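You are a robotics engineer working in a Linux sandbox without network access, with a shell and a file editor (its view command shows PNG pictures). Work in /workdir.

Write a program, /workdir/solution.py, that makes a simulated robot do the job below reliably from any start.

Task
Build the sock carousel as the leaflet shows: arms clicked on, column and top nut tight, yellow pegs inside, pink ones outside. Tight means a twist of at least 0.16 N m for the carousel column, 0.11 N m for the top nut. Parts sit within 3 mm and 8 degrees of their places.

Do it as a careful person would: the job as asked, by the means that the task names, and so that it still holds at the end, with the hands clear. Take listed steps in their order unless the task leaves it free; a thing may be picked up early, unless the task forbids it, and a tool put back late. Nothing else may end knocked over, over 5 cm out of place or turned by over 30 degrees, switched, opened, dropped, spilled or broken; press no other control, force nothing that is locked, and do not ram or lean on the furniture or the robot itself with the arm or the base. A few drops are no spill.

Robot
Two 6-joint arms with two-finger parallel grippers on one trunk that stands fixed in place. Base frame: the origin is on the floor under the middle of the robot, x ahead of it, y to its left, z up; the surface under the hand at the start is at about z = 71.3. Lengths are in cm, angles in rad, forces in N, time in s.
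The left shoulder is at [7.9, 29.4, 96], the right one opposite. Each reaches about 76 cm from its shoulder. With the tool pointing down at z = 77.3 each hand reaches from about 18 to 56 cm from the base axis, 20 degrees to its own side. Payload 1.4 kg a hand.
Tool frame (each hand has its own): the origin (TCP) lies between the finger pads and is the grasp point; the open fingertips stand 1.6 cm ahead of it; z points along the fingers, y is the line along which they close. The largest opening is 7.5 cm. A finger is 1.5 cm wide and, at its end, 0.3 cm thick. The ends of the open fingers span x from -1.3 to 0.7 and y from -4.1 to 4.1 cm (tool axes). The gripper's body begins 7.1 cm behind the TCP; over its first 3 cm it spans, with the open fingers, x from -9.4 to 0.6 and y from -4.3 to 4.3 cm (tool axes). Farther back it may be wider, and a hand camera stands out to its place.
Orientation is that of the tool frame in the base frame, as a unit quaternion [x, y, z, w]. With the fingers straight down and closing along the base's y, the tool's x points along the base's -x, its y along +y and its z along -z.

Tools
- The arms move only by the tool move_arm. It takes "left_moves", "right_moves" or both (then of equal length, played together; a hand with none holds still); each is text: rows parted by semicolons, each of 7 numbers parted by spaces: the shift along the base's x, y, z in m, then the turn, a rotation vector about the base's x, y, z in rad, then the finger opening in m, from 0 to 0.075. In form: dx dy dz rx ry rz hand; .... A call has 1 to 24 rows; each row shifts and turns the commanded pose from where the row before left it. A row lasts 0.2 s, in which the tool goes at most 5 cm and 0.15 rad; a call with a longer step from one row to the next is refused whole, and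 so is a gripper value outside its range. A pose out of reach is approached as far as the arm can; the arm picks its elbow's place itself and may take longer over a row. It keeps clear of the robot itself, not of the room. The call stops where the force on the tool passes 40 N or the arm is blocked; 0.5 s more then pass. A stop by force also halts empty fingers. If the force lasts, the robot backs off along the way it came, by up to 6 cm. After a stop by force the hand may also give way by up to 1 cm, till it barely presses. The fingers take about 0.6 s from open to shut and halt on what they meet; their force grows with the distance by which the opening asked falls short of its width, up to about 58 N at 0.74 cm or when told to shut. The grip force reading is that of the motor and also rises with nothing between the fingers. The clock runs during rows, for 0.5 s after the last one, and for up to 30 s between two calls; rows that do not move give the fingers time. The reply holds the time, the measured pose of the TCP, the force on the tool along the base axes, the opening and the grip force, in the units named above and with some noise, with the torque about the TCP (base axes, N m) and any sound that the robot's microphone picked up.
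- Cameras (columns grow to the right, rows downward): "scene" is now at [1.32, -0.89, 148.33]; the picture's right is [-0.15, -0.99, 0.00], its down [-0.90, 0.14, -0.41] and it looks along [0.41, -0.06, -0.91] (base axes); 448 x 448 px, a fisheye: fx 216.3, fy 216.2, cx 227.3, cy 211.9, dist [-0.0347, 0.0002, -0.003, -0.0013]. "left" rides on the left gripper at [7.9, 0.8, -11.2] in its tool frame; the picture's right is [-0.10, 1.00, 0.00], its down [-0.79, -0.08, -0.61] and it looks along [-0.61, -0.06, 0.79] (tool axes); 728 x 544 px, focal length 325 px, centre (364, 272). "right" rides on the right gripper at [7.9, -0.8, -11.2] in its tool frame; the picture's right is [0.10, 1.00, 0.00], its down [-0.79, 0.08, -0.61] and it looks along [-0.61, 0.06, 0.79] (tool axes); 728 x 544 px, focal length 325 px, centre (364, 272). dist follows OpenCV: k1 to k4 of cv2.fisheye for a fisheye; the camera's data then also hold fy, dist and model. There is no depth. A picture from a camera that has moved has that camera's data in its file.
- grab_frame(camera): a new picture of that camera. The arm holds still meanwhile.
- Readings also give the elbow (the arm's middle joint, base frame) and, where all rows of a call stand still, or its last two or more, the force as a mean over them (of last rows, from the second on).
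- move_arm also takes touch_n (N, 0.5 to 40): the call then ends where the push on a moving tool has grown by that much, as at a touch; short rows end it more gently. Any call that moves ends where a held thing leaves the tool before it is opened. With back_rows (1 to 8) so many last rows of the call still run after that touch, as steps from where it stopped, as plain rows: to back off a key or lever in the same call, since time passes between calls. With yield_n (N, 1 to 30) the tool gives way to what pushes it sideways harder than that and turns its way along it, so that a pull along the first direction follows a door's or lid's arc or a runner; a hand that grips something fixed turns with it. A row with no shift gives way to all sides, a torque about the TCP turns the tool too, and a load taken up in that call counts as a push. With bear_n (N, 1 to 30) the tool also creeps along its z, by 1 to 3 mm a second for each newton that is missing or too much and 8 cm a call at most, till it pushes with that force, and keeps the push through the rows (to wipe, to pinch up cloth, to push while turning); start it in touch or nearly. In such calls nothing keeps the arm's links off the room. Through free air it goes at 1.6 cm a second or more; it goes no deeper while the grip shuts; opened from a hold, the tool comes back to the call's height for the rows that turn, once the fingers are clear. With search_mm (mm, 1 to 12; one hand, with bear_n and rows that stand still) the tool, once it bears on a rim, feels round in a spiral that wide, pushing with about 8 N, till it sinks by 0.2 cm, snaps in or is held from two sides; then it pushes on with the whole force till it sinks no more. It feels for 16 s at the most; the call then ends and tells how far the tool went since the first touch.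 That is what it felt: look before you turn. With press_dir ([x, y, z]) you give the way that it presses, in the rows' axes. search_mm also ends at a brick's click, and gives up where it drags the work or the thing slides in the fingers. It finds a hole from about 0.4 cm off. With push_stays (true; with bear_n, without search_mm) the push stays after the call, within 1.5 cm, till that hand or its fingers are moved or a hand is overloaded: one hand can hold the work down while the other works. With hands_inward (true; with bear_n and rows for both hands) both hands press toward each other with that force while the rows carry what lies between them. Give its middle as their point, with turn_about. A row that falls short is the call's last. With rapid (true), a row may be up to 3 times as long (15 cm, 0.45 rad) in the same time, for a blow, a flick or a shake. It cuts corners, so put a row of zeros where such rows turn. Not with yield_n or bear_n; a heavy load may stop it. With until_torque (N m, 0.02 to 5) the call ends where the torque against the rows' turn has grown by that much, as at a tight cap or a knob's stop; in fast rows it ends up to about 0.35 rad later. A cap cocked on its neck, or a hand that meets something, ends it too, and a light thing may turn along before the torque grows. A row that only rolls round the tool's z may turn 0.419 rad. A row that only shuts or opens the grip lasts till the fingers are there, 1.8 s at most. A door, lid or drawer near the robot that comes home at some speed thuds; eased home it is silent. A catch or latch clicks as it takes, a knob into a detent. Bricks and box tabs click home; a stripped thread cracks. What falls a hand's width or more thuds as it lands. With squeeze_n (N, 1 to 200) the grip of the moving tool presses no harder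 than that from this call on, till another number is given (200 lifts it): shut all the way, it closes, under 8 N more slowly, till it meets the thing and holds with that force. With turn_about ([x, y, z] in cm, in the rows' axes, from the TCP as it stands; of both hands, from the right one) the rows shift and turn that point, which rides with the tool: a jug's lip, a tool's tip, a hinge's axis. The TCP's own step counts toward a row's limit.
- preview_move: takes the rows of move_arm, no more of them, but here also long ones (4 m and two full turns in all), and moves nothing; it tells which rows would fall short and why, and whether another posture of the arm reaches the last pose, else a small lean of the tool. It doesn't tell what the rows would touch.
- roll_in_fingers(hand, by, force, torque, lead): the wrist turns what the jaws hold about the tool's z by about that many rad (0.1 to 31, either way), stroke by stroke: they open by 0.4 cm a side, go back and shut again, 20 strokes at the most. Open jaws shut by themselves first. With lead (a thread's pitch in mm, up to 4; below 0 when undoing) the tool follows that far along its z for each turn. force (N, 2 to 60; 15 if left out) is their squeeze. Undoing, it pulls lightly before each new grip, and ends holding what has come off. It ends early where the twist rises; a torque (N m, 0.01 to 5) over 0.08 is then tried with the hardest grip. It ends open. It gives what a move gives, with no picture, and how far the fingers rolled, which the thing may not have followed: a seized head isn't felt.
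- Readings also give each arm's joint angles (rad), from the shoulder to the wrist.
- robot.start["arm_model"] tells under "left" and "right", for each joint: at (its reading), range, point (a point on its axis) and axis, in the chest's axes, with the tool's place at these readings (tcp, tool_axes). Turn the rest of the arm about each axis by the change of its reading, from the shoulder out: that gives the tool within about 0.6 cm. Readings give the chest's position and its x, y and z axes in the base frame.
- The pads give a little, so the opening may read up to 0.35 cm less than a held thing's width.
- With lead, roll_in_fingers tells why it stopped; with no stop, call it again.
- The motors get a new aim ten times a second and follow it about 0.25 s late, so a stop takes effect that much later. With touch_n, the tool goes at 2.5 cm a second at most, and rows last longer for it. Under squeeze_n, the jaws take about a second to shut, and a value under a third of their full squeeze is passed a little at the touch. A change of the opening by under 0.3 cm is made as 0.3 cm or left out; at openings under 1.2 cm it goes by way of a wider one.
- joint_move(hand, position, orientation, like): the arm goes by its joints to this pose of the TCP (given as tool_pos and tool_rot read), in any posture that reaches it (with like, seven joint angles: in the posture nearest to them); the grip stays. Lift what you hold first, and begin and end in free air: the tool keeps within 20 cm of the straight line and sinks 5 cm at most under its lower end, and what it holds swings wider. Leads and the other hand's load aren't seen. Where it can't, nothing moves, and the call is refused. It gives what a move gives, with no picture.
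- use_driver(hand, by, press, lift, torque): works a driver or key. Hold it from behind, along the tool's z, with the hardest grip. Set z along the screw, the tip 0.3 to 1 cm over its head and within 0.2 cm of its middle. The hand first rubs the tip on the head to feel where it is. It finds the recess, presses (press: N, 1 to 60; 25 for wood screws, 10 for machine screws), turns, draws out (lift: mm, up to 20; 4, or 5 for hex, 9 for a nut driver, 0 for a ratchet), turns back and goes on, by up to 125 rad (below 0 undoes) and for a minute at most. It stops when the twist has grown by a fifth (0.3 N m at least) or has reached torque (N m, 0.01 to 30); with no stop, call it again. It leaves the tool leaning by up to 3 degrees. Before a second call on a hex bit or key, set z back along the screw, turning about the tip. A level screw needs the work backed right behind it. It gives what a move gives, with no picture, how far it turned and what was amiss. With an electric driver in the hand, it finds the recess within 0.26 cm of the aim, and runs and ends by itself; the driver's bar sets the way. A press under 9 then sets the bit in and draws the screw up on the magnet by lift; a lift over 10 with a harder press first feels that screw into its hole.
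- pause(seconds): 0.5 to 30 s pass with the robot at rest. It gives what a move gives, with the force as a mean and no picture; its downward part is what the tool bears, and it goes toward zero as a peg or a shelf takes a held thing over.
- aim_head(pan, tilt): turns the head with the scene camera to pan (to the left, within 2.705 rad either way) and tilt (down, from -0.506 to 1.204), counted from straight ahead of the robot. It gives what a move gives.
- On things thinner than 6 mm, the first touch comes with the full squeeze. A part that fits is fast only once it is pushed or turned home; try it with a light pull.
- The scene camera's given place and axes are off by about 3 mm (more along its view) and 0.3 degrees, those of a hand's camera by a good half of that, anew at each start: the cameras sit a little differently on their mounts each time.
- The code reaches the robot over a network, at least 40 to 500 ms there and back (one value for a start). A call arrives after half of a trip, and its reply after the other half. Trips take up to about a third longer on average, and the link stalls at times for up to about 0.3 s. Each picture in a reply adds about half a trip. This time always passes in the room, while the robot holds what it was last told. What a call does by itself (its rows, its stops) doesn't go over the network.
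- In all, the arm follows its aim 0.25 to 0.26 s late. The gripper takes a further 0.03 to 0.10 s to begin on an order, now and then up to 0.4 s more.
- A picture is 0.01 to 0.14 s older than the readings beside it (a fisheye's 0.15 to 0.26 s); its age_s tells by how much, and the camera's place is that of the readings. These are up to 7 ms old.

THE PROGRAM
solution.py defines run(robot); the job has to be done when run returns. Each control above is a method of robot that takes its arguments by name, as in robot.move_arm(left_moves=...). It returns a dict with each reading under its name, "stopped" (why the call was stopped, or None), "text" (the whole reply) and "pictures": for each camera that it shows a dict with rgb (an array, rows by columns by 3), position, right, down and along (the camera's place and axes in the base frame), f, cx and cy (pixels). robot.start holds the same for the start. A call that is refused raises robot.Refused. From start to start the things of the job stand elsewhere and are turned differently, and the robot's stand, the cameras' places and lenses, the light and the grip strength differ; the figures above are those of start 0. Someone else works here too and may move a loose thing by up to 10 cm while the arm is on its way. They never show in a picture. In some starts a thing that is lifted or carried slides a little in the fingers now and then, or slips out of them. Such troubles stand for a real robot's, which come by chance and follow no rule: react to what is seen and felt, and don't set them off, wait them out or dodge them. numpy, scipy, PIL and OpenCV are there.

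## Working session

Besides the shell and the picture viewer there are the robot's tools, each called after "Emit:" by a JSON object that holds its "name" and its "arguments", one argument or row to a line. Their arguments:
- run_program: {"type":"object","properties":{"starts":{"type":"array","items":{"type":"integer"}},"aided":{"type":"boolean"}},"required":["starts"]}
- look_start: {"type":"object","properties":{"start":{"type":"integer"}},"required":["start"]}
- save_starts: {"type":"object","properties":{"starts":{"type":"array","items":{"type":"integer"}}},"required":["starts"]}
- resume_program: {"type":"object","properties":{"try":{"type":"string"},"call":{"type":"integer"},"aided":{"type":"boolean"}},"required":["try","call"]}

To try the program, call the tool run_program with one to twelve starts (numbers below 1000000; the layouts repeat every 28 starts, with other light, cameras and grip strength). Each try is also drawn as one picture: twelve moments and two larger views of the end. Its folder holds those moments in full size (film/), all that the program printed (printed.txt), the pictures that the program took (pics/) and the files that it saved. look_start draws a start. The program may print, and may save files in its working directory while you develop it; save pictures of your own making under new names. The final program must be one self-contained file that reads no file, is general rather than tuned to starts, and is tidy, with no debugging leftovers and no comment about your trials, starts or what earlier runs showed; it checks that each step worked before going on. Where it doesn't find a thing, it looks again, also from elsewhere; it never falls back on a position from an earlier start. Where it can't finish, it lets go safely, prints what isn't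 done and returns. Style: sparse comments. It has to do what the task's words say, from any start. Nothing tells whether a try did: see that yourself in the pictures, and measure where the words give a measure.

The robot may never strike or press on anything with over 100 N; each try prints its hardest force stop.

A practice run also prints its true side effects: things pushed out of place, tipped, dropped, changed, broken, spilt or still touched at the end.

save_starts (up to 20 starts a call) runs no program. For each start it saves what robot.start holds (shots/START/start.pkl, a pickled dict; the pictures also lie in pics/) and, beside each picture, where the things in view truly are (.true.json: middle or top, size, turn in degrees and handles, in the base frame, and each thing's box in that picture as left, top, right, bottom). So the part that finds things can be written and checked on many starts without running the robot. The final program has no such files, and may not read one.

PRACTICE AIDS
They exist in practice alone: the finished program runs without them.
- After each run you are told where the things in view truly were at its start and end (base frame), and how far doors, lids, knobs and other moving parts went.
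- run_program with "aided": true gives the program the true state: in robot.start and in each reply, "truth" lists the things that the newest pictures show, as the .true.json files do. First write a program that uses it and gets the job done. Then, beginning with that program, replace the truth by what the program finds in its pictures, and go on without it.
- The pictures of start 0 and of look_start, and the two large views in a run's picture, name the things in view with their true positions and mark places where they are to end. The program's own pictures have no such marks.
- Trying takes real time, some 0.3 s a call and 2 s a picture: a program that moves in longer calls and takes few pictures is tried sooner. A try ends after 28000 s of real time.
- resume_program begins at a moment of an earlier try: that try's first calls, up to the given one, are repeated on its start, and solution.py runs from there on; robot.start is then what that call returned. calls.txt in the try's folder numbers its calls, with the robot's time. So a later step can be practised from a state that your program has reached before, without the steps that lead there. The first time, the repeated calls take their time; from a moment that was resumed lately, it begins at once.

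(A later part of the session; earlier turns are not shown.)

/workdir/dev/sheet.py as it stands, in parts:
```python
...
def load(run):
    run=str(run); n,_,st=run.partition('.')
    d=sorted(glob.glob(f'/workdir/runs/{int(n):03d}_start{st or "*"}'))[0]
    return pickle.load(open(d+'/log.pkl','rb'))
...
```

```bash
cd /workdir; cat dev/src/f_hand.py dev/src/g_job.py
```

```text
# ---------------------------------------------------------------- moving a hand

WIDE = 7.5
FRICTION = np.array([0.0075, 0.019, 0.011, 0.0095, 0.0125, 0.0125])
STIFFNESS = np.array([70, 70, 60, 10, 10, 10])


def jacobian(joints):
    """How each joint moves the tool, in cm and rad."""
    frames = chain(joints)
    axes = np.stack([frame[..., :3, :3] @ axis for frame, axis in zip(frames, AXES)], -2)
    arms = np.stack([frames[-1][..., :3, 3] - frame[..., :3, 3] for frame in frames[:-1]], -2)
    return np.swapaxes(np.concatenate([np.cross(axes, arms), axes], -1), -1, -2)


def bend(joints, force):
    """The lead with which the soft joints make the tool press with this force."""
    return np.asarray(force) / 100 @ jacobian(joints)[..., :3, :] / STIFFNESS


@dataclass
class Load:
    """A part in the fingers; seat is its pose in the tool frame."""
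    kind: Kind
    seat: np.ndarray
    width: float

    @property
    def points(self):
        return carry(self.seat, cloud(self.kind.shape, 0.8))


class Hand(Linkage):
    """One arm in motion. Its joints stop short of their aim, so the aim runs ahead by a lead for each direction."""

    def __init__(self, robot, name):
        super().__init__(name, robot.start)
        self.robot, self.told, self.anchored = robot, WIDE, False
        self.note(robot.start)
        self.aim, self.load = self.reading, None
        self.leads = np.array([-FRICTION, FRICTION])

    def note(self, reply):
        self.reply = reply
        self.reading = self.refine(self.from_reading(reply[self.name + '_joint angles']), read_pose(reply, self.name))
        self.width = reply[self.name + '_gripper_width']
        self.force = np.array(reply.get(self.name + '_mean force', reply[self.name + '_wrist_force']))
        self.torque = np.array(reply[self.name + '_torque'])
        return reply

    def refine(self, joints, tool):
        """Joins the rounded readings of the joints and of the tool."""
        scale = np.array([1 / 0.006] * 3 + [1 / 0.0006] * 3)
        rows = np.vstack([jacobian(joints) * scale[:, None], np.eye(6) / 0.0006])
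        return joints + np.linalg.lstsq(rows, np.r_[gap(tool, self.read_tool(joints)) * scale, np.zeros(6)], None)[0]

    @property
    def joints(self):
        return self.reading + self.play(self.aim - self.reading)

    @property
    def here(self):
        return self.tool(self.joints)

    def look(self):
        shot = self.robot.grab_frame(camera=self.name)['pictures'][self.name]
        self.reading = self.refine(self.reading, camera_pose(shot) @ inverse(self.mount))
        return self.develop(shot)

    def develop(self, shot):
        camera = self.here @ self.lens()
        grey = shot['rgb'][470:530, 280:460].reshape(-1, 3).mean(0)
        picture = Picture(shot['rgb'], camera, shot['f'], (shot['cx'] - 0.5, shot['cy'] - 0.5), grey)
        picture.view = View(self, self.reading, self.aim - self.reading, camera)
        picture.cover_hand(self.here, self.width)
        return picture

    def send(self, aims, opening=None, **options):
        """Plays the aims as rows; tells whether all of them ran."""
        self.told = self.told if opening is None else min(opening, WIDE)
        stops = np.vstack([self.aim, aims])
        tools = self.read_tool(stops)
        steps = gap(tools[1:], tools[:-1])
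        counts = np.maximum(length(steps[:, :3]) / 4.5, length(steps[:, 3:]) / 0.14)
        counts = (counts / (3 if options.get('rapid') else 1)).astype(int) + 1
        aims = np.vstack([np.linspace(a, b, count + 1)[1:] for a, b, count in zip(stops, stops[1:], counts)])
        for first in range(0, len(aims), 24):
            batch = np.vstack([self.aim, aims[first:first + 24]])
            tools = self.read_tool(batch)
            rows = gap(tools[1:], tools[:-1]) * [0.01, 0.01, 0.01, 1, 1, 1]
            text = '; '.join(' '.join('%.6f' % value for value in (*row, self.told / 100)) for row in rows)
            self.aim = batch[-1]
            if self.note(self.robot.move_arm(**{self.name + '_moves': text}, **options))['stopped']:
                self.aim, self.anchored = self.reading, False
                return False
        return True

    def lead_along(self, path, slack=0.0015):
        aims, aim, at = [], self.joints + (self.aim - self.joints).clip(*self.leads), self.joints
        for stop in path:
            moves = np.abs(stop - at) > slack
            aim = np.where(moves, stop + np.where(stop > at, self.leads[1], self.leads[0]), aim)
            at = np.where(moves, stop, at)
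            aims.append(aim)
        return np.array(aims)

    def follow(self, path, push=0.0, opening=None, **options):
        """Takes the tool along a path of joints, pressing down with push; the fingers move first."""
        aims = np.clip(self.lead_along(path) + bend(path, -push * Z), self.low, self.high)
        if opening is not None and abs(min(opening, WIDE) - self.told) > 0.05:
            aims = np.vstack([self.aim, aims])
        return self.send(aims, opening, **options)

    def paced(self, start, end, pace):
        tools = self.read_tool(np.linspace(start, end, 9))
        steps = gap(tools[1:], tools[:-1])
        count = 8 * max(length(steps[:, :3]).max() / pace, length(steps[:, 3:]).max() / (0.03 * pace + 0.005))
        return np.linspace(start, end, int(count) + 2)[1:]

    def swing(self, *stops, pace=4.0, **options):
        stops = [self.joints, *stops]
        return self.follow(np.vstack([self.paced(a, b, pace) for a, b in zip(stops, stops[1:])]), **options)

    def line(self, target, pace):
        """Joints that take the tool straight toward target, as far as the arm reaches."""
        start = self.tool(self.joints)
        step = gap(target, start)
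        count = int(max(length(step[:3]) / pace, length(step[3:]) / 0.12)) + 1
        path = self.joints_for(nudge(start, np.outer(np.arange(count + 1) / count, step)))
        path = path[np.cumprod(self.leeway(path) > -0.02) > 0]
        return path[1:] if len(path) > 1 else self.joints[None]

    def slide(self, target, pace=1.5, **options):
        return self.follow(self.line(target, pace), **options)

    def stay(self, rows, opening=None, **options):
        return self.send(np.tile(self.aim, (rows, 1)), opening, **options)

    def settle(self, target, within=0.1, tries=4):
        """Brings the free tool to target, and learns the leads on the way; gives what is left."""
        goal = self.line(target, 2.0)[-1]
        for _ in range(tries):
            miss = gap(self.tool(goal), self.tool(self.joints))
            if length(miss[:3]) + 4 * length(miss[3:]) < within + 0.02:
                break
            way, moved = (goal > self.joints).astype(int), np.flatnonzero(np.abs(goal - self.joints) > 0.0015)
            self.slide(self.tool(goal), 0.7)
            self.leads[way[moved], moved] += 0.8 * (goal - self.joints)[moved]
            self.leads = self.leads.clip(np.outer([-2, 0], FRICTION) - 0.006, np.outer([0, 2], FRICTION) + 0.006)
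        return gap(target, self.tool(self.joints))

    def points(self, opening=0.0):
        return hand_points(max(self.width, opening), self.load and self.load.points)

    def anchor(self):
        """Makes the aim known again after the robot has moved it by itself."""
        tool = self.read_tool(self.reading)
        self.aim, self.anchored = self.reading, True
        self.note(self.robot.joint_move(hand=self.name, position=list(tool[:3, 3]), like=list(self.to_reading(self.aim)),
                                        orientation=list(Rotation.from_matrix(tool[:3, :3]).as_quat())))


# ---------------------------------------------------------------- the job

def tool_pose(at, facing, tilt=0.0, roll=0.0):
    """Fingers down, leaning their tips by tilt toward the heading facing, and rolled about themselves."""
    return pose(at) @ about(Z, facing) @ about(Y, PI - tilt) @ about(Z, roll)


PARKED = np.array([-1.2, -0.15, 1.8, 1.49, 0, 0])


class Workplace:
    def __init__(self, robot):
        self.robot, self.random = robot, np.random.default_rng(1)
        self.hands = [Hand(robot, name) for name in ('left', 'right')]
        self.carousel = None
        for hand in self.hands:
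            hand.anchor()
            hand.swing(np.r_[hand.aim[0], PARKED[1:]], self.parking(hand))
        robot.aim_head(pan=-0.15, tilt=0.95)
        plan = plan_view(robot.grab_frame(camera='scene')['pictures']['scene'])
        plan.view = View(None, None, None, plan.camera)
        self.room = Room(plan)
        self.ground = Heights.ground(self.room, self.hands)
        self.map = Map(self.room, self.hands)
        self.map.absorb(plan, detect(plan, self.room, 0.3), 0.3)

    @staticmethod
    def parking(hand):
        return PARKED * [hand.side, 1, 1, 1, 1, 1]

    def heights(self, without=None):
        bodies = [(part.kind.shape, part.frame) for part in self.map.parts if part is not without]
        return Heights(self.ground, bodies + (self.carousel.bodies() if self.carousel else []))

    def route(self, hand, goal, points, heights):
        """Stops on a free way to goal: straight if it can be, else over higher or drawn-in postures."""
        def clear(a, b):
            path = hand.paced(a, b, 1.5)
            need = np.full(len(path), 2.0)
            need[:4], need[-4:] = min(2.0, ends.get(id(a), 2.0)), min(2.0, ends.get(id(b), 2.0))
            return (heights.arm_clearance(hand, path, points) >= np.maximum(need, MARGINS[0])).all()

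        def above(joints):
            lifted = [hand.joints_for(shifted(hand.tool(joints), rise * Z)) for rise in (4, 9, 15)]
            raised = [joints - [0, bend, 0, 0, 0, 0] for bend in (0.15, 0.35)]
            drawn = [np.r_[joints[0], lift, 1.55, 1.3, 0, joints[5]] for lift in (0.1, -0.3)]
            return [joints] + [stop for stop in lifted + raised + drawn if hand.leeway(stop) > 0.02 and clear(joints, stop)]
        start = hand.joints.copy()
        ends = {id(joints): float(heights.arm_clearance(hand, joints[None], points)[0]) for joints in (start, goal)}
        if clear(start, goal):
            return [goal]
        pairs = [(a, b) for b in above(goal) for a in above(start)]
        for a, b in sorted(pairs, key=lambda ab: length(ab[0] - start) + length(ab[0] - ab[1]) + length(ab[1] - goal)):
            if clear(a, b):
                return [stop for stop in (a, b) if stop is not start and stop is not goal] + [goal]
        return None

    def travel(self, hand, goal, opening=None):
        for other in self.hands:
            if other is not hand and np.abs(other.aim - self.parking(other)).max() > 0.15:
                self.go(other, self.parking(other))
        self.go(hand, goal, opening)

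    def go(self, hand, goal, opening=None):
        if not hand.anchored:
            hand.anchor()
        stops = self.route(hand, goal, hand.points(opening or 0), self.heights())
        if stops is None:
            raise Trouble('no free way for the %s arm' % hand.name)
        if not hand.swing(*stops, opening=opening):
            raise Trouble('the %s arm was stopped: %s' % (hand.name, hand.reply['stopped']))

    def scan(self, hand):
        picture = hand.look()
        for shape, frame in self.carousel.bodies() if self.carousel else ():
            picture.cover(shape, frame, 0.2)
        known = sum(view.arm is hand and len(view.notes) > 1 for view in self.map.views)
        slack = 1.0 if known < 2 else 0.6 if known < 5 else 0.25
        sightings = detect(picture, self.room, slack)
        self.map.absorb(picture, sightings, slack)
        self.map.adjust()
        return picture, sightings

    def survey(self, hand, count):
        """Looks at the table from varied postures, chosen to show many parts and to tell the arm's errors apart."""
        spots = np.array([part.middle for part in self.map.parts])
        heights, rng, size = self.heights(), self.random, 1500
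        aims = spots[rng.integers(len(spots), size=size)] + rng.normal(size=(size, 3)) * [4, 4, 0]
        tools = (tool_pose(aims, heading(aims - hand.shoulder[:3, 3]), rng.uniform(-0.15, 0.95, size))
                 @ about(X, rng.normal(0, 0.25, size)) @ about(Z, rng.uniform(-1.7, 1.7, size))
                 @ pose(np.outer(rng.uniform(11, 20, size), -Z)))
        joints = hand.joints_for(tools)
        joints = joints[(hand.leeway(joints) > 0.06) & (tools[:, 2, 3] > TABLE + 10)]
        joints = joints[heights.arm_clearance(hand, joints - [0, -0.06, 0, 0, 0, 0], hand_points(WIDE)) >= 2]
        trials = hand.errors + np.vstack([np.zeros(len(ERROR_SPREAD)), np.diag(ERROR_SPREAD) * 1e-3])
        cameras = hand.camera(joints[:, None], 0.0, trials)
        slopes = gap(cameras[:, 1:], cameras[:, :1]) * 1e3 * [1, 1, 1, 25, 25, 25] / 0.15
        local = carry(inverse(cameras[:, 0]), spots)
        across, down = (local[..., k] / np.maximum(local[..., 2], 0.1) for k in (0, 1))
        shows = (np.abs(across) < 0.9) & (down > -0.7) & (down < -0.05) & (local[..., 2] < 33)
        slopes *= (np.minimum(shows.sum(1), 4)[:, None, None] / 4) ** 2
        known, looks, chosen = np.eye(len(ERROR_SPREAD)), np.array([part.looks for part in self.map.parts], float), []
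        for _ in range(count):
            gain = np.linalg.slogdet(np.eye(6) + np.swapaxes(slopes, 1, 2) @ np.linalg.inv(known) @ slopes)[1]
            best = np.argmax(gain + shows @ (1.5 / (1 + looks) ** 2))
            known, looks = known + slopes[best] @ slopes[best].T, looks + shows[best]
            chosen.append(best)
        for step in range(count):
            best = min(chosen, key=lambda k: -shows[k].sum() if step < 2 else length(joints[k] - hand.aim))
            chosen.remove(best)
            self.travel(hand, joints[best])
            self.scan(hand)

    @staticmethod
    def access(hand, frames, grips, heights, picking):
        """For each grip, the cost of the best of these part poses (inf if none can be served), and that pose."""
        tools = (frames[:, None] @ grips.frames).reshape(-1, 4, 4)
        ways = -6 * tools[:, :3, 2] if picking else np.tile(4 * Z, (len(tools), 1))
        joints = hand.joints_for(shifted(tools[:, None], ways[:, None] * np.array([[0], [0.25], [0.6], [1]])))
        leeway = hand.leeway(joints).min(1).reshape(len(frames), -1)
        joints = joints.reshape(*leeway.shape, 4, 6)
        guess = 0.04 / np.maximum(leeway, 1e-3) + 0.1 * np.nan_to_num(joints[..., 0, 4:] ** 2).sum(-1)
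        guess[leeway < 0.015] = np.inf
        costs = np.full(len(grips.widths), np.inf)
        chosen = np.zeros(len(costs), int)
        for k, width in enumerate(grips.widths):
            points = hand_points(min(width + (1.6 if picking else 0.6), WIDE))
            order = np.argsort(guess[:, k])[:np.isfinite(guess[:, k]).sum()]
            order = order[heights.clearance(carry(tools.reshape(*leeway.shape, 4, 4)[order, k], points)) > 0]
            for batch in np.array_split(order, len(order) // 6 + 1):
                if len(batch) and guess[batch[0], k] + 0.15 < costs[k]:
                    room = heights.arm_clearance(hand, joints[batch, k], points).min(1)
                    total = np.where(room > 0, guess[batch, k] + 0.3 / (room + 0.05), np.inf)
                    if total.min() < costs[k]:
                        costs[k], chosen[k] = total.min(), batch[total.argmin()]
        return costs, frames[chosen]

    def free_spots(self, heights, radius):
        """Places on the table with room round them, those in easy reach of both arms first."""
        room = cv2.distanceTransform(np.uint8(heights.top <= TABLE), cv2.DIST_L2, 5)[::5, ::5] * heights.STEP
        spots = np.c_[np.argwhere(room > -1) * 5 * heights.STEP + heights.CORNER, np.full(room.size, TABLE)]
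        reach = np.array([length((spots - hand.shoulder[:3, 3])[:, :2]) for hand in self.hands])
        score = np.minimum(room.ravel(), radius + 4) - 0.2 * np.abs(reach.min(0) - 36) - 0.1 * reach.max(0)
        score[(room.ravel() < radius + 0.5) | (reach.min(0) > 56) | ~self.room.holds(spots, radius + 1.5)] = -np.inf
        chosen = []
        while np.isfinite(score.max()) and len(chosen) < 14:
            chosen.append(spots[score.argmax()])
            score[length(spots - chosen[-1]) < 5] = -np.inf
        return chosen

    def stages(self, part, heights):
        """Poses in which the part can be set down on the way."""
        kind, here = part.kind, part.middle
        spots = self.free_spots(heights, 2.5) + [here] * bool(self.room.holds(here, 3))
        shape = cloud(kind.shape, 0.8)
        for spot in spots:
            for rest, turns, _ in kind.rests[:2]:
                upright = rest[2, 2] > 0.9
                for yaw in yaws(1 if upright and kind in (COLUMN, HUB, NUT) else 12, 2 * PI)[:6 if upright and kind.fold == 2 else 12]:
                    frame = lying_at(kind, rest, yaw, spot)
                    points = carry(frame, shape)
                    if heights.clearance(points + 0.2 * Z) >= 1 and self.room.holds(points, 1.5).all():
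                        yield frame

    def plan(self, part, goals, grips):
        """The next move that brings the part to one of the goals, held there by one of these grips."""
        kind, heights = part.kind, self.heights(without=part)
        sources = variants(kind, part.frame)
        ends, moves = {}, []
        for hand in self.hands:
            costs, targets = self.access(hand, goals, grips, heights, False)
            usable = np.flatnonzero(np.isfinite(costs))
            ends[hand] = grips[usable], (costs + grips.costs)[usable]
            starts = self.access(hand, sources, grips[usable], heights, True)
            moves += [Move(cost + rest, hand, grips[[k]], source, targets[k], True)
                      for k, cost, source, rest in zip(usable, *starts, ends[hand][1]) if np.isfinite(cost)]
        if not any(len(costs) for _, costs in ends.values()):
            raise Trouble('no hand can put the %s in its place' % kind.name)
        best = min(moves, key=lambda move: move.cost, default=None)
        if best and best.cost < DETOUR + 1:
            return best
        firsts = {}
        for hand in self.hands:
            costs, frames = self.access(hand, sources, GRIPS[kind], heights, True)
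            order = np.argsort(costs)[:min(8, np.isfinite(costs).sum())]
            firsts[hand] = GRIPS[kind][order], costs[order], frames[order]
        stages = list(self.stages(part, heights))
        found = 0
        for index in self.random.permutation(len(stages))[:120]:
            frames = variants(kind, stages[index])
            for hand, (held, costs, froms) in firsts.items():
                if not len(costs):
                    continue
                down, targets = self.access(hand, frames, held, heights, False)
                k = np.argmin(costs + down)
                if np.isfinite(down[k]):
                    onward = min((self.access(other, frames, last, heights, True)[0] + rest).min(initial=30)
                                 for other, (last, rest) in ends.items() if len(rest))
                    found += onward < 30
                    moves.append(Move(DETOUR + costs[k] + down[k] + onward, hand, held[[k]], froms[k], targets[k], False))
            if found >= 10:
                break
        return min(moves, key=lambda move: move.cost, default=None)


DETOUR = 2.0
```

```bash
cd /workdir; cat dev/src/h_build.py dev/devrun.py dev/xlib.py dev/x7.py dev/build.py dev/ed.py dev/p
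```

```text
# ---------------------------------------------------------------- building

HUB_SEAT = FOOT_TOP + COLLAR_TOP
ARM_SEAT = HUB_SEAT + HUB_TOP
DECK = ARM_SEAT + ARM_TOP


def arm_slot(index):
    return about(Z, index * PI / 2) @ pose([PIN_RADIUS - PIN_HOLE, 0, ARM_SEAT])


def peg_slot(index, colour):
    return arm_slot(index) @ pose([PEG_HOLES[colour], 0, ARM_TOP - PEG_NECK])


class Carousel:
    """What has been built. frame lies under the foot's middle and turns with the hub."""

    def __init__(self, frame):
        self.frame, self.shape, self.pegs = frame, Shape().add(FOOT.shape, np.eye(4)), []

    def bodies(self):
        return [(self.shape, self.frame)] + [(kind.shape, self.frame @ slot) for kind, slot in self.pegs]

    def locate(self, picture):
        """Its pose as this picture has it."""
        for shape, frame in self.bodies()[1:]:
            picture.cover(shape, frame, 0.1)
        prior = stiffness([0.4, 0.4, 0.12, 0.006, 0.006, 0.06])
        result = fit([picture], self.shape, self.frame, prior, reaches=(8, 6, 4, 3, 2, 2))
        self.frame = pose([*result.frame[:2, 3], TABLE], heading(result.frame[:3, 0]) * Z)
        return result


def regard_load(hand, picture):
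    """Finds how the part sits in the fingers."""
    load, tool = hand.load, hand.here
    centre = tool @ load.seat
    arm = centre[:3, 3] - point(tool, 0.7 * Z)
    prior = lever(-arm).T @ stiffness([0.2, 0.08, 0.15, 0.02, 0.06, 0.02], tool[:3, :3]) @ lever(-arm)
    result = fit([picture], load.kind.shape, centre, prior, reaches=(7, 5, 4, 3, 2, 2))
    load.seat = inverse(tool) @ result.frame
    picture.cover(load.kind.shape, result.frame, 0.1)
    return result


class Builder(Workplace):
    def pick(self, part, move):
        hand, grip, width = move.hand, move.grip.frames[0], move.grip.widths[0]
        self.travel(hand, hand.joints_for(move.source @ grip @ pose(-6 * Z)), min(WIDE, width + 2))
        picture, sightings = self.scan(hand)
        near = [s for s in sightings if s.kind is part.kind and length(point(s.frame, s.kind.shape.middle) - part.middle) < 1.5]
        if not near:
            raise Trouble('the %s is not there' % part.kind.name)
        frame = hand.here @ hand.lens() @ inverse(picture.camera) @ part.kind.like(near[0].frame, move.source)
        tool = frame @ grip
        hand.settle(tool @ pose(-2.2 * Z), 0.25, 3)
        hand.slide(tool, 0.8)
        print('pick miss', gap(tool, hand.here))
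        hand.stay(1, 0, squeeze_n=200)
        hand.load = Load(part.kind, inverse(hand.here) @ frame, hand.width)
        self.map.parts = [other for other in self.map.parts if other not in (part, near[0].part)]
        hand.slide(shifted(hand.here, 5 * Z))

    def aim_load(self, hand, slot, tip):
        """Looks at the load and the carousel; gives the load's pose and that of its slot."""
        picture = hand.look()
        a = regard_load(hand, picture)
        b = self.carousel.locate(picture)
        debug(hand, picture, a, b)
        frame = hand.here @ hand.load.seat
        return frame, hand.load.kind.like(b.frame @ slot, frame) if hand.load.kind is not HUB else KINDS[0].like(b.frame @ slot, frame)

    def insert(self, hand, target, slot, entry, tip, within):
        """Brings the load over its slot and lowers it in; entry is its height over the slot at the first touch."""
        load = hand.load
        self.travel(hand, hand.joints_for(shifted(target, (entry + 2) * Z) @ inverse(load.seat)))
        frame, goal = self.aim_load(hand, slot, tip)
        for attempt in range(6):
            hand.settle(shifted(goal, (entry + 0.4) * Z) @ inverse(load.seat), 0.08, 4)
            frame, goal = self.aim_load(hand, slot, tip)
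            miss = point(goal, tip) - point(frame, tip)
            print(' miss', miss * 10, gap(goal, frame)[3:])
            if length(miss[:2]) < within:
                break
        return goal
import pickle,time,sys,io,traceback
np.set_printoptions(precision=2,suppress=True,linewidth=200)
class Logged:
    def __init__(s,robot,base=0):
        s._r=robot; s.start=robot.start; s.Refused=robot.Refused; s.log=[]; s.n=base; s.truth=robot.start.get('truth')
    def __getattr__(s,name):
        def f(**kw):
            try: r=getattr(s._r,name)(**kw)
            except s.Refused as e:
                s.n+=1; s.log.append(dict(kind=name,kw=kw,refused=str(e),n=s.n)); raise
            s.n+=1; s.truth=r.get('truth',s.truth); d=dict(r)
            if d.get('pictures'): d['pictures']={c:dict(p,rgb=cv2.imencode('.png',p['rgb'])[1]) for c,p in d['pictures'].items()}
            s.log.append(dict(kind=name,kw=kw,r=d,n=s.n)); return r
        return f
    def save(s): pickle.dump(dict(start=s.start,log=s.log),open('log.pkl','wb'))
def _registry():
    g=globals(); reg={'kind%d'%i:k for i,k in enumerate(KINDS)}
    reg.update({'cls'+n:v for n,v in g.items() if isinstance(v,type) and v.__module__==Hand.__module__})
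    return reg
def dump_state(obj,name):
    reg={id(v):k for k,v in _registry().items()}
    class P(pickle.Pickler):
        def persistent_id(s,o):
            if isinstance(o,Logged): return 'robot'
            if isinstance(o,(Picture,Heights)): return 'none'
            return reg.get(id(o))
    P(open(name,'wb')).dump(obj)
def load_state(name,robot):
    reg=_registry(); reg['robot']=robot; reg['none']=None
    class U(pickle.Unpickler):
        def persistent_load(s,k): return reg[k]
    return U(open(name,'rb')).load()
def true_things(robot,word): return [t for t in robot.truth or [] if word in t['name']]
def tr(robot,*words): return [(x['centre'],x['yaw'],x['tilt'],x['foot_top_z'][0]) for w in words for x in true_things(robot,w)]
def near(robot,word,p): return [(x['centre'],x['yaw'],x['tilt'],x['foot_top_z'][0]) for x in true_things(robot,word) if length(np.array(x['centre'])[:2]-p[:2])<4]
def say(h,tag,word=None):
    r=h.reply; t=r['text']; extra=[l for l in t.split('\n') if not l.startswith(('left','right','time','chest','head'))]
    print('[%d] %s t=%.0f'%(h.robot.n,tag,r['time_s']),h.here[:3,3],'lag',np.round((h.joints-h.aim)*100,1),'w %.2f F'%h.width,h.force,'T',h.torque,'|',' '.join(extra)[:200],near(h.robot,word,h.here[:3,3]) if word else '')
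def clean(W):
    keep=[]
    for k in KINDS: keep+=sorted(W.map.of(k),key=lambda p:-p.merit)
    out=[]
    for p in keep:
        if p.merit>0.6 and all(length(p.middle-o.middle)>2 for o in out): out.append(p)
    W.map.parts=out
def boot(robot,path):
    import re
    robot=Logged(robot,int(re.findall(r'(\d+)\.pkl',path)[0])); W=load_state(path,robot)
    return robot,W
def report(W,robot):
    for q in W.map.parts: print('  %-11s'%q.kind.name,q.middle,'%.0f'%(heading(q.frame[:3,0 if q.upright else 2])*57.3),q.upright,q.looks,'%.2f'%q.merit)
def overlay(p,items,box=(164,30,564,400),sc=2):
    x0,y0,x1,y1=box
    im=cv2.resize(np.uint8(p.rgb[y0:y1,x0:x1,::-1]),None,fx=sc,fy=sc,interpolation=cv2.INTER_CUBIC); im=np.uint8(255*(im/255.)**0.7)
    for shape,frame,col in items:
        eye=point(inverse(frame),p.eye); pts,_,_=shape.edges(eye,3*length(eye-shape.middle)/p.focal); pts=carry(frame,pts); pts=pts[p.shows(pts,shape)]
        for u in (p.project(pts)-[x0,y0]+0.5)*sc-0.5: cv2.circle(im,(int(u[0]*16),int(u[1]*16)),12,col,-1,cv2.LINE_AA,4)
    return im
def debug(hand,p,a,b):
    W=WORK[0]; n=hand.robot.n
    im=overlay(p,[(hand.load.kind.shape,a.frame,(0,0,255)),(W.carousel.shape,b.frame,(0,255,255))])
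    cv2.putText(im,'%d %.2f %.2f'%(n,a.met,b.met),(5,25),0,0.8,(255,255,0),2); cv2.imwrite('ov_%04d.jpg'%n,im)
    t=[x for x in true_things(hand.robot,hand.load.kind.name.split()[-1]) if length(np.array(x['centre'])-point(a.frame,hand.load.kind.shape.middle))<2]
    f=true_things(hand.robot,'foot')
    e=(point(a.frame,hand.load.kind.shape.middle)-b.frame[:3,3])-(np.array(t[0]['centre'])-[*f[0]['centre'][:2],74]) if t and f else 0
    print('   [%d] met %.2f/%d %.2f/%d seat'%(n,a.met,a.count,b.met,b.count),hand.load.seat[:3,3],'dz %.2f'%(b.frame[2,3]-74),'relerr',e)
WORK=[None]
def run(robot):
    robot,W=boot(robot,'/workdir/runs/022_start1/state_250.pkl')
    try:
        WORK[0]=W; C=W.carousel; h=W.hands[1]
        t=shifted(h.here,-(h.here[2,3]-74-HUB_SEAT-1.8)*Z)
        h.settle(shifted(t,2.5*Z),0.2); h.slide(t,0.8); h.stay(1,0); say(h,'shut','hub')
        t=h.here; c=C.frame[:3,3]
        for a in (0.15,0.3,0.5):
            h.slide(pose(c)@about(Z,-a)@pose(-c)@t,0.6); say(h,'turn','hub'); print(tr(robot,'column','foot'))
        h.stay(3,7.5); say(h,'open','hub'); h.slide(shifted(h.here,2.5*Z)); say(h,'up','hub'); h.look()
        dump_state(W,'state_%d.pkl'%robot.n)
    except Exception: traceback.print_exc(file=sys.stdout)
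    robot.save()
import glob,sys,types
def source(extra=()):
    return ''.join(open(f).read() for f in sorted(glob.glob('/workdir/dev/src/[a-z]_*.py'))+list(extra))
def module():
    open('/workdir/dev/lib.py','w').write(source())
if __name__=='__main__':
    module(); open('/workdir/solution.py','w').write(source(sys.argv[1:]).rstrip()+'\n')
def sub(f,a,b,n=1):
    f='/workdir/dev/src/'+f if '/' not in f else f
    s=open(f).read(); assert s.count(a)>=1,(f,a); assert n==0 or s.count(a)==n,(f,a,s.count(a)); open(f,'w').write(s.replace(a,b))
def between(f,a,b,new):
    f='/workdir/dev/src/'+f if '/' not in f else f
    s=open(f).read(); i=s.index(a); j=s.index(b,i) if b else len(s); open(f,'w').write(s[:i]+new+s[j:])
#!/bin/bash
d=$(ls -d /workdir/runs/* | tail -1); echo $d $(ls $d | grep state); cat $d/printed.txt | head -n ${2:-1000} | cut -c1-${1:-240}
```

View /workdir/start0/pics/000_scene.png

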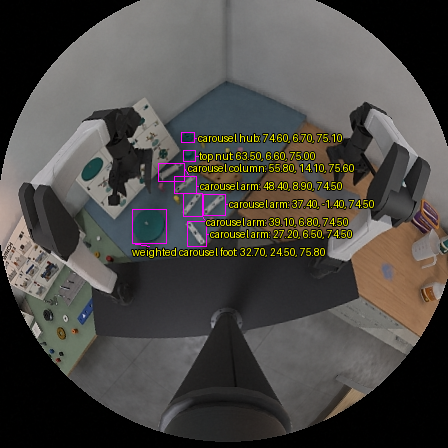

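```bash
cd /workdir; cat dev/x6.py; ls runs/023_start1 runs/023_start1/pics shots/1; cat runs/023_start1/printed.txt | cut -c1-240; python3 -c "
import json,glob
f=glob.glob('shots/1/pics/*scene*.true.json')+glob.glob('shots/1/*scene*.true.json'); print(f)
d=json.load(open(f[0]))
for t in (d if isinstance(d,list) else d.get('things',d)): print(t)
" | cut -c1-330
```

```text
def tr(robot,*words): return [(x['centre'],x['yaw'],x['tilt'],x['foot_top_z'][0]) for w in words for x in true_things(robot,w)]
def run(robot):
    robot,W=boot(robot,'/workdir/runs/019_start1/state_174.pkl')
    try:
        h=W.h; foot=W.map.of(FOOT)[0]; t0=time.time()
        f=heading(foot.frame[:3,3]-h.shoulder[:3,3]); z=2.15+7.0+0.8-0.3
        def T(roll): return tool_pose(point(foot.frame,z*Z),f,0,0)@about(Z,roll)
        for push,sq in ((0,25),(0,200),(10,200),(25,200)):
            h.swing(*h.joints_for(T(np.linspace(h.joints[5],-0.8,6))),opening=5.5); h.settle(T(-0.8),0.2,2)
            h.stay(1,0,squeeze_n=sq); print('push',push,sq,h.reply['left_grip_force'])
            for k in range(1,7):
                h.follow(h.joints_for(T(np.array([-0.8+0.03*k]*2))),push=push)
                print('  lag5 %.3f'%((h.joints-h.aim)[5]),h.here[:3,3],'F',h.force,'T',h.torque,tr(robot,'column','foot'),[l for l in h.reply['text'].split('\n') if 'sound' in l or 'heard' in l])
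            h.slide(h.here)
        h.stay(1,6); h.slide(shifted(h.here,8*Z))
        W.travel(h,h.joints_for(tool_pose(point(foot.frame,6*Z),f,1.0)@pose(-9*Z))); h.look()
        dump_state(W,'state_%d.pkl'%robot.n)
    except Exception: traceback.print_exc(file=sys.stdout)
    robot.save()
runs/023_start1:
calls.txt
film
film.png
log.pkl
pics
printed.txt
solution.py
state_260.pkl

runs/023_start1/pics:
296_right.json
296_right.png
306_right.json
306_right.png

shots/1:
pics
start.pkl
[254] shut t=391 [38.23  6.33 86.41] lag [ 0.4 -2.6 -0.3  0.6  1.4 -1. ] w 5.62 F [-0.36 -0.21  1.8 ] T [-0.05  0.02  0.01] |  [([37.8, 6.3, 85.8], -106.0, 0, 84.7)]
[255] turn t=392 [38.25  6.33 86.41] lag [-0.9 -2.3 -0.3  0.5 -2.4 -3.3] w 5.62 F [-2.1 -3.5  3.2] T [-0.04 -0.04  0.08] |  [([37.8, 6.3, 85.8], -113.0, 0, 84.7)]
[([37.8, 6.3, 82.1], 79.0, 0, 76.2), ([37.8, 6.3, 75.8], -99.0, 0, 74.0)]
[256] turn t=393 [38.3   6.34 86.44] lag [-0.9 -1.7  0.8 -0.5 -2.2 -3.1] w 5.62 F [-4.  -5.1 -0.5] T [ 0.06 -0.04  0.06] |  [([37.8, 6.2, 85.8], -122.0, 0, 84.7)]
[([37.8, 6.3, 82.1], 79.0, 0, 76.2), ([37.8, 6.3, 75.8], -99.0, 0, 74.0)]
[257] turn t=394 [38.33  6.35 86.44] lag [-1.1 -1.9  1.1 -1.1 -2.7 -3.6] w 5.62 F [-2.5 -4.1  1.2] T [ 0.05 -0.03  0.06] |  [([37.8, 6.3, 85.8], -133.0, 0, 84.7)]
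[([37.8, 6.3, 82.1], 79.0, 0, 76.2), ([37.8, 6.3, 75.8], -99.0, 0, 74.0)]
[258] open t=396 [38.4   6.29 86.48] lag [-1.3 -2.   1.2 -1.  -2.4 -2. ] w 7.50 F [0.01 0.21 0.46] T [ 0.03  0.06 -0.01] |  [([37.8, 6.3, 85.8], -134.0, 0, 84.7)]
[259] up t=397 [38.6   6.61 89.31] lag [-0.5  2.4  1.8 -2.7 -1.  -0.9] w 7.50 F [ 0.3  0.1 -2.2] T [ 0.05 -0.06  0.06] |  [([37.8, 6.3, 85.8], -134.0, 0, 84.7)]
['shots/1/pics/000_scene.true.json']
{'name': 'weighted carousel foot', 'centre': [37.8, 6.1, 75.8], 'size': [13.2, 13.2, 3.6], 'yaw': -91.0, 'tilt': 0, 'foot_top_z': [74.0, 77.6], 'box': [137, 274, 173, 307]}
{'name': 'carousel hub', 'centre': [48.3, -24.1, 75.1], 'size': [5.8, 5.8, 2.1], 'yaw': -125.0, 'tilt': 0, 'foot_top_z': [74.0, 76.1], 'box': [203, 230, 216, 243]}
{'name': 'carousel arm', 'centre': [23.7, -17.2, 74.5], 'size': [9.8, 1.8, 1.0], 'yaw': -106.0, 'tilt': 0, 'foot_top_z': [74.0, 75.0], 'box': [213, 286, 240, 297]}
{'name': 'carousel arm', 'centre': [30.4, -15.8, 74.5], 'size': [9.8, 1.8, 1.0], 'yaw': -90.0, 'tilt': 0, 'foot_top_z': [74.0, 75.0], 'box': [201, 271, 226, 287]}
{'name': 'carousel arm', 'centre': [36.0, -13.1, 74.5], 'size': [9.8, 1.8, 1.0], 'yaw': -89.0, 'tilt': 0, 'foot_top_z': [74.0, 75.0], 'box': [189, 262, 213, 279]}
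{'name': 'carousel arm', 'centre': [46.2, -9.7, 74.5], 'size': [9.8, 1.8, 1.0], 'yaw': -100.0, 'tilt': 0, 'foot_top_z': [74.0, 75.0], 'box': [169, 249, 194, 261]}
{'name': 'yellow sock peg', 'centre': [44.6, -32.5, 76.6], 'size': [2.0, 1.4, 5.3], 'yaw': 139.0, 'tilt': 0, 'foot_top_z': [74.0, 79.3]}
{'name': 'yellow sock peg', 'centre': [20.9, -27.7, 76.6], 'size': [2.0, 1.4, 5.3], 'yaw': 162.0, 'tilt': 0, 'foot_top_z': [74.0, 79.3]}
{'name': 'yellow sock peg', 'centre': [41.3, -15.9, 76.6], 'size': [2.0, 1.4, 5.3], 'yaw': 88.0, 'tilt': 0, 'foot_top_z': [74.0, 79.3]}
{'name': 'yellow sock peg', 'centre': [38.8, -22.3, 76.6], 'size': [2.0, 1.4, 5.3], 'yaw': 23.0, 'tilt': 0, 'foot_top_z': [74.0, 79.3]}
{'name': 'pink sock peg', 'centre': [32.1, -8.1, 76.6], 'size': [2.0, 1.4, 5.3], 'yaw': 170.0, 'tilt': 0, 'foot_top_z': [74.0, 79.3]}
{'name': 'pink sock peg', 'centre': [41.5, -10.3, 76.6], 'size': [2.0, 1.4, 5.3], 'yaw': 174.0, 'tilt': 0, 'foot_top_z': [74.0, 79.3]}
{'name': 'pink sock peg', 'centre': [47.9, -37.4, 76.6], 'size': [2.0, 1.4, 5.3], 'yaw': -103.0, 'tilt': 0, 'foot_top_z': [74.0, 79.3]}
{'name': 'carousel column', 'centre': [26.3, -3.3, 75.6], 'size': [3.4, 3.4, 11.9], 'yaw': -171.0, 'tilt': 91, 'foot_top_z': [73.9, 77.4], 'box': [176, 287, 200, 315]}
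{'name': 'top nut', 'centre': [63.9, -34.8, 75.0], 'size': [5.2, 5.2, 2.0], 'yaw': -179.0, 'tilt': 0, 'foot_top_z': [74.0, 76.0], 'box': [208, 198, 219, 208]}
{'name': 'peg block', 'centre': [32.5, -29.5, 75.2], 'size': [9.0, 18.0, 2.4], 'yaw': -90.0, 'tilt': 0, 'foot_top_z': [74.0, 76.4], 'box': [221, 235, 265, 283]}
```

View /workdir/runs/023_start1/pics/306_right.png

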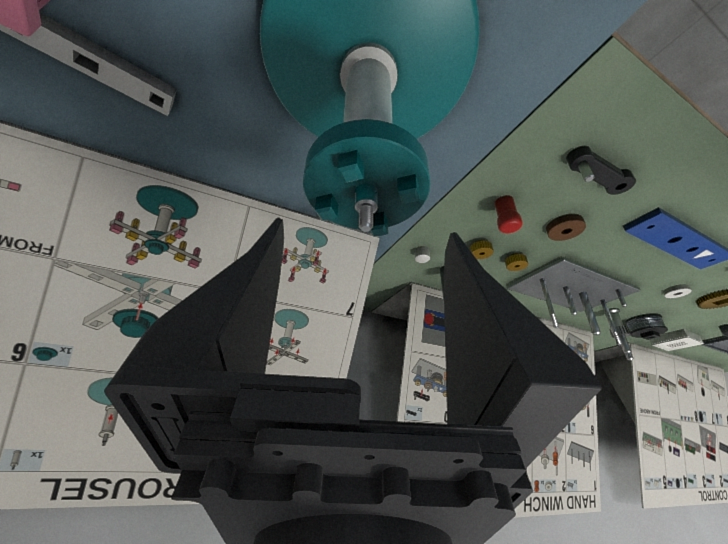

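```bash
cd /workdir; cat dev/ov.py dev/ovs.py dev/txt.py dev/film.py; cat runs/022_start1/solution.py | tail -45; tail -12 runs/023_start1/calls.txt | cut -c1-200
```

```text
import sys; sys.path.insert(0,'/workdir/dev')
from lib import *
from film import runlog,shots,dec
import pickle
np.set_printoptions(precision=3,suppress=True,linewidth=200)
def overlay(p,items,box=None,sc=2,im=None):
    x0,y0,x1,y1=box or (0,0,728,440)
    if im is None:
        im=cv2.resize(np.uint8(p.rgb[y0:y1,x0:x1,::-1]),None,fx=sc,fy=sc,interpolation=cv2.INTER_CUBIC)
        im=np.uint8(255*(im/255.)**0.7)
    for shape,frame,col in items:
        eye=point(inverse(frame),p.eye); pts,_,_=shape.edges(eye,3*length(eye-shape.middle)/p.focal); pts=carry(frame,pts); pts=pts[p.shows(pts,shape)]
        for u in (p.project(pts)-[x0,y0]+0.5)*sc-0.5: cv2.circle(im,(int(u[0]*16),int(u[1]*16)),12,col,-1,cv2.LINE_AA,4)
    return im
def tile(ims,nc,name='/workdir/dev/a.png'):
    ims=list(ims)
    while len(ims)%nc: ims.append(0*ims[0])
    cv2.imwrite(name,np.vstack([np.hstack(ims[i:i+nc]) for i in range(0,len(ims),nc)]))
class Dummy: pass
def state(path):
    import lib
    reg={'kind%d'%i:k for i,k in enumerate(KINDS)}; reg.update({'cls'+n:v for n,v in vars(lib).items() if isinstance(v,type)}); reg['robot']=None; reg['none']=None
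    class U(pickle.Unpickler):
        def persistent_load(s,k): return reg[k]
    return U(open(path,'rb')).load()
import sys,glob,cv2,numpy as np
d=sorted(glob.glob('/workdir/runs/%03d_start%s'%(int(sys.argv[1].partition('.')[0]),sys.argv[1].partition('.')[2] or '*')))[0]
F=sorted(glob.glob(d+'/ov_*.jpg')); N=[int(f[-8:-4]) for f in F]; print(N)
want=eval(sys.argv[2]); nc=int(sys.argv[3]); sc=float(sys.argv[4])
ims=[cv2.imread(f) for k,(f,n) in enumerate(zip(F,N)) if n in want or k-len(F) in want]
ims=[cv2.resize(i,(int(800*sc),int(740*sc)),interpolation=cv2.INTER_AREA) for i in ims]
while len(ims)%nc: ims.append(0*ims[0])
cv2.imwrite('/workdir/dev/a.png',np.vstack([np.hstack(ims[i:i+nc]) for i in range(0,len(ims),nc)]))
import sys; sys.path.insert(0,'/workdir/dev')
from film import *
d,L=runlog(sys.argv[1]); want=eval(sys.argv[2])
for e in L['log']:
    if e['n'] in want:
        print('=====',e['n'],e['kind'],{k:(v if len(str(v))<200 else str(v)[:200]) for k,v in e['kw'].items()})
        if 'r' in e:
            print(e['r']['text'][:int(sys.argv[3]) if len(sys.argv)>3 else 2000])
            if len(sys.argv)>4:
                for t in e['r'].get('truth') or []:
                    if sys.argv[4] in t['name']: print(t)
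        else: print(e['refused'])
"""python3 dev/film.py RUN 'call numbers' ncols scale box"""
import pickle,sys,cv2,numpy as np,glob
def runlog(run):
    n,_,st=str(run).partition('.')
    d=sorted(glob.glob(f'/workdir/runs/{int(n):03d}_start{st or "*"}'))[0]
    return d,pickle.load(open(d+'/log.pkl','rb'))
def shots(L):
    for e in L['log']:
        for c,p in (e.get('r',{}).get('pictures') or {}).items(): yield e['n'],c,p,e
def dec(p): return dict(p,rgb=cv2.imdecode(p['rgb'],1))
if __name__=='__main__':
    d,L=runlog(sys.argv[1]); P=list(shots(L)); print([n for n,*_ in P])
    want=eval(sys.argv[2]); nc=int(sys.argv[3]); sc=float(sys.argv[4]); x0,y0,x1,y1=eval(sys.argv[5]) if len(sys.argv)>5 else (0,0,728,420)
    ims=[]
    for k,(n,c,p,e) in enumerate(P):
        if n in want or k-len(P) in want:
            im=dec(p)['rgb'][...,::-1]
            if im.shape[1]!=728: im=cv2.copyMakeBorder(im,0,96,0,280,0)
            im=cv2.resize(im[y0:y1,x0:x1],None,fx=sc,fy=sc,interpolation=cv2.INTER_CUBIC if sc>1 else cv2.INTER_AREA)
            cv2.putText(im,'%d %s'%(n,c[0]),(5,20),0,0.6,(0,255,255),2); ims.append(im)
    while len(ims)%nc: ims.append(np.zeros_like(ims[0]))
    cv2.imwrite('/workdir/dev/a.png',np.vstack([np.hstack(ims[i:i+nc]) for i in range(0,len(ims),nc)]))
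    out=[]
    for p in keep:
        if p.merit>0.6 and all(length(p.middle-o.middle)>2 for o in out): out.append(p)
    W.map.parts=out
def boot(robot,path):
    import re
    robot=Logged(robot,int(re.findall(r'(\d+)\.pkl',path)[0])); W=load_state(path,robot)
    return robot,W
def report(W,robot):
    for q in W.map.parts: print('  %-11s'%q.kind.name,q.middle,'%.0f'%(heading(q.frame[:3,0 if q.upright else 2])*57.3),q.upright,q.looks,'%.2f'%q.merit)
def overlay(p,items,box=(164,30,564,400),sc=2):
    x0,y0,x1,y1=box
    im=cv2.resize(np.uint8(p.rgb[y0:y1,x0:x1,::-1]),None,fx=sc,fy=sc,interpolation=cv2.INTER_CUBIC); im=np.uint8(255*(im/255.)**0.7)
    for shape,frame,col in items:
        eye=point(inverse(frame),p.eye); pts,_,_=shape.edges(eye,3*length(eye-shape.middle)/p.focal); pts=carry(frame,pts); pts=pts[p.shows(pts,shape)]
        for u in (p.project(pts)-[x0,y0]+0.5)*sc-0.5: cv2.circle(im,(int(u[0]*16),int(u[1]*16)),12,col,-1,cv2.LINE_AA,4)
    return im
def debug(hand,p,a,b):
    W=WORK[0]; n=hand.robot.n
    im=overlay(p,[(hand.load.kind.shape,a.frame,(0,0,255)),(W.carousel.shape,b.frame,(0,255,255))])
    cv2.putText(im,'%d %.2f %.2f'%(n,a.met,b.met),(5,25),0,0.8,(255,255,0),2); cv2.imwrite('ov_%04d.jpg'%n,im)
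    t=[x for x in true_things(hand.robot,hand.load.kind.name.split()[-1]) if length(np.array(x['centre'])-point(a.frame,hand.load.kind.shape.middle))<2]
    f=true_things(hand.robot,'foot')
    e=(point(a.frame,hand.load.kind.shape.middle)-b.frame[:3,3])-(np.array(t[0]['centre'])-[*f[0]['centre'][:2],74]) if t and f else 0
    print('   [%d] met %.2f/%d %.2f/%d seat'%(n,a.met,a.count,b.met,b.count),hand.load.seat[:3,3],'dz %.2f'%(b.frame[2,3]-74),'relerr',e)
WORK=[None]
def run(robot):
    robot,W=boot(robot,'/workdir/runs/020_start1/state_219.pkl')
    try:
        W.__class__=Builder; WORK[0]=W
        for h in W.hands:
            h.reading=h.__dict__.pop('joints'); h.load=None; h.anchored=False; h.leads=np.array([-FRICTION,FRICTION])
        foot=W.map.of(FOOT)[0]; W.map.parts.remove(foot); W.carousel=C=Carousel(shifted(foot.frame,0.2*Y)); C.shape.add(COLUMN.shape,pose(FOOT_TOP*Z))
        hub=W.map.of(HUB)[0]; slot=pose(HUB_SEAT*Z)
        m=W.plan(hub,variants(HUB,shifted(C.frame@slot,3.6*Z)),GRIPS[HUB]); h=m.hand; print(m.cost,h.name,m.grip.leans,m.final)
        W.pick(hub,m); say(h,'lifted','hub')
        goal=W.insert(h,shifted(m.target,-3.6*Z),slot,3.4,np.zeros(3),0.1)
        for dz in (2.4,1.4,0.4,-0.2):
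            h.slide(shifted(goal,dz*Z)@inverse(h.load.seat),0.5); say(h,'down %.1f'%dz,'hub')
        fr=h.here@h.load.seat; h.look(); h.stay(1,7.5); h.load=None; h.slide(shifted(h.here,5*Z)); say(h,'off','hub')
        C.frame=pose(C.frame[:3,3],heading(fr[:3,0])*Z); C.shape.add(HUB.shape,slot)
        p=h.look(); b=C.locate(p); print(b.met,b.frame[:3,3],heading(b.frame[:3,0])*57.3); cv2.imwrite('ov_%04d.jpg'%robot.n,overlay(p,[(C.shape,b.frame,(0,255,255))]))
        dump_state(W,'state_%d.pkl'%robot.n)
    except Exception: traceback.print_exc(file=sys.stdout)
    robot.save()
249 385.2 s move_arm
250 385.4 s grab_frame
251 386.7 s move_arm
252 387.6 s move_arm
253 389.0 s move_arm
254 390.6 s move_arm
255 391.6 s move_arm
256 392.7 s move_arm
257 393.7 s move_arm
258 395.6 s move_arm
259 396.7 s move_arm
260 396.8 s grab_frame
```

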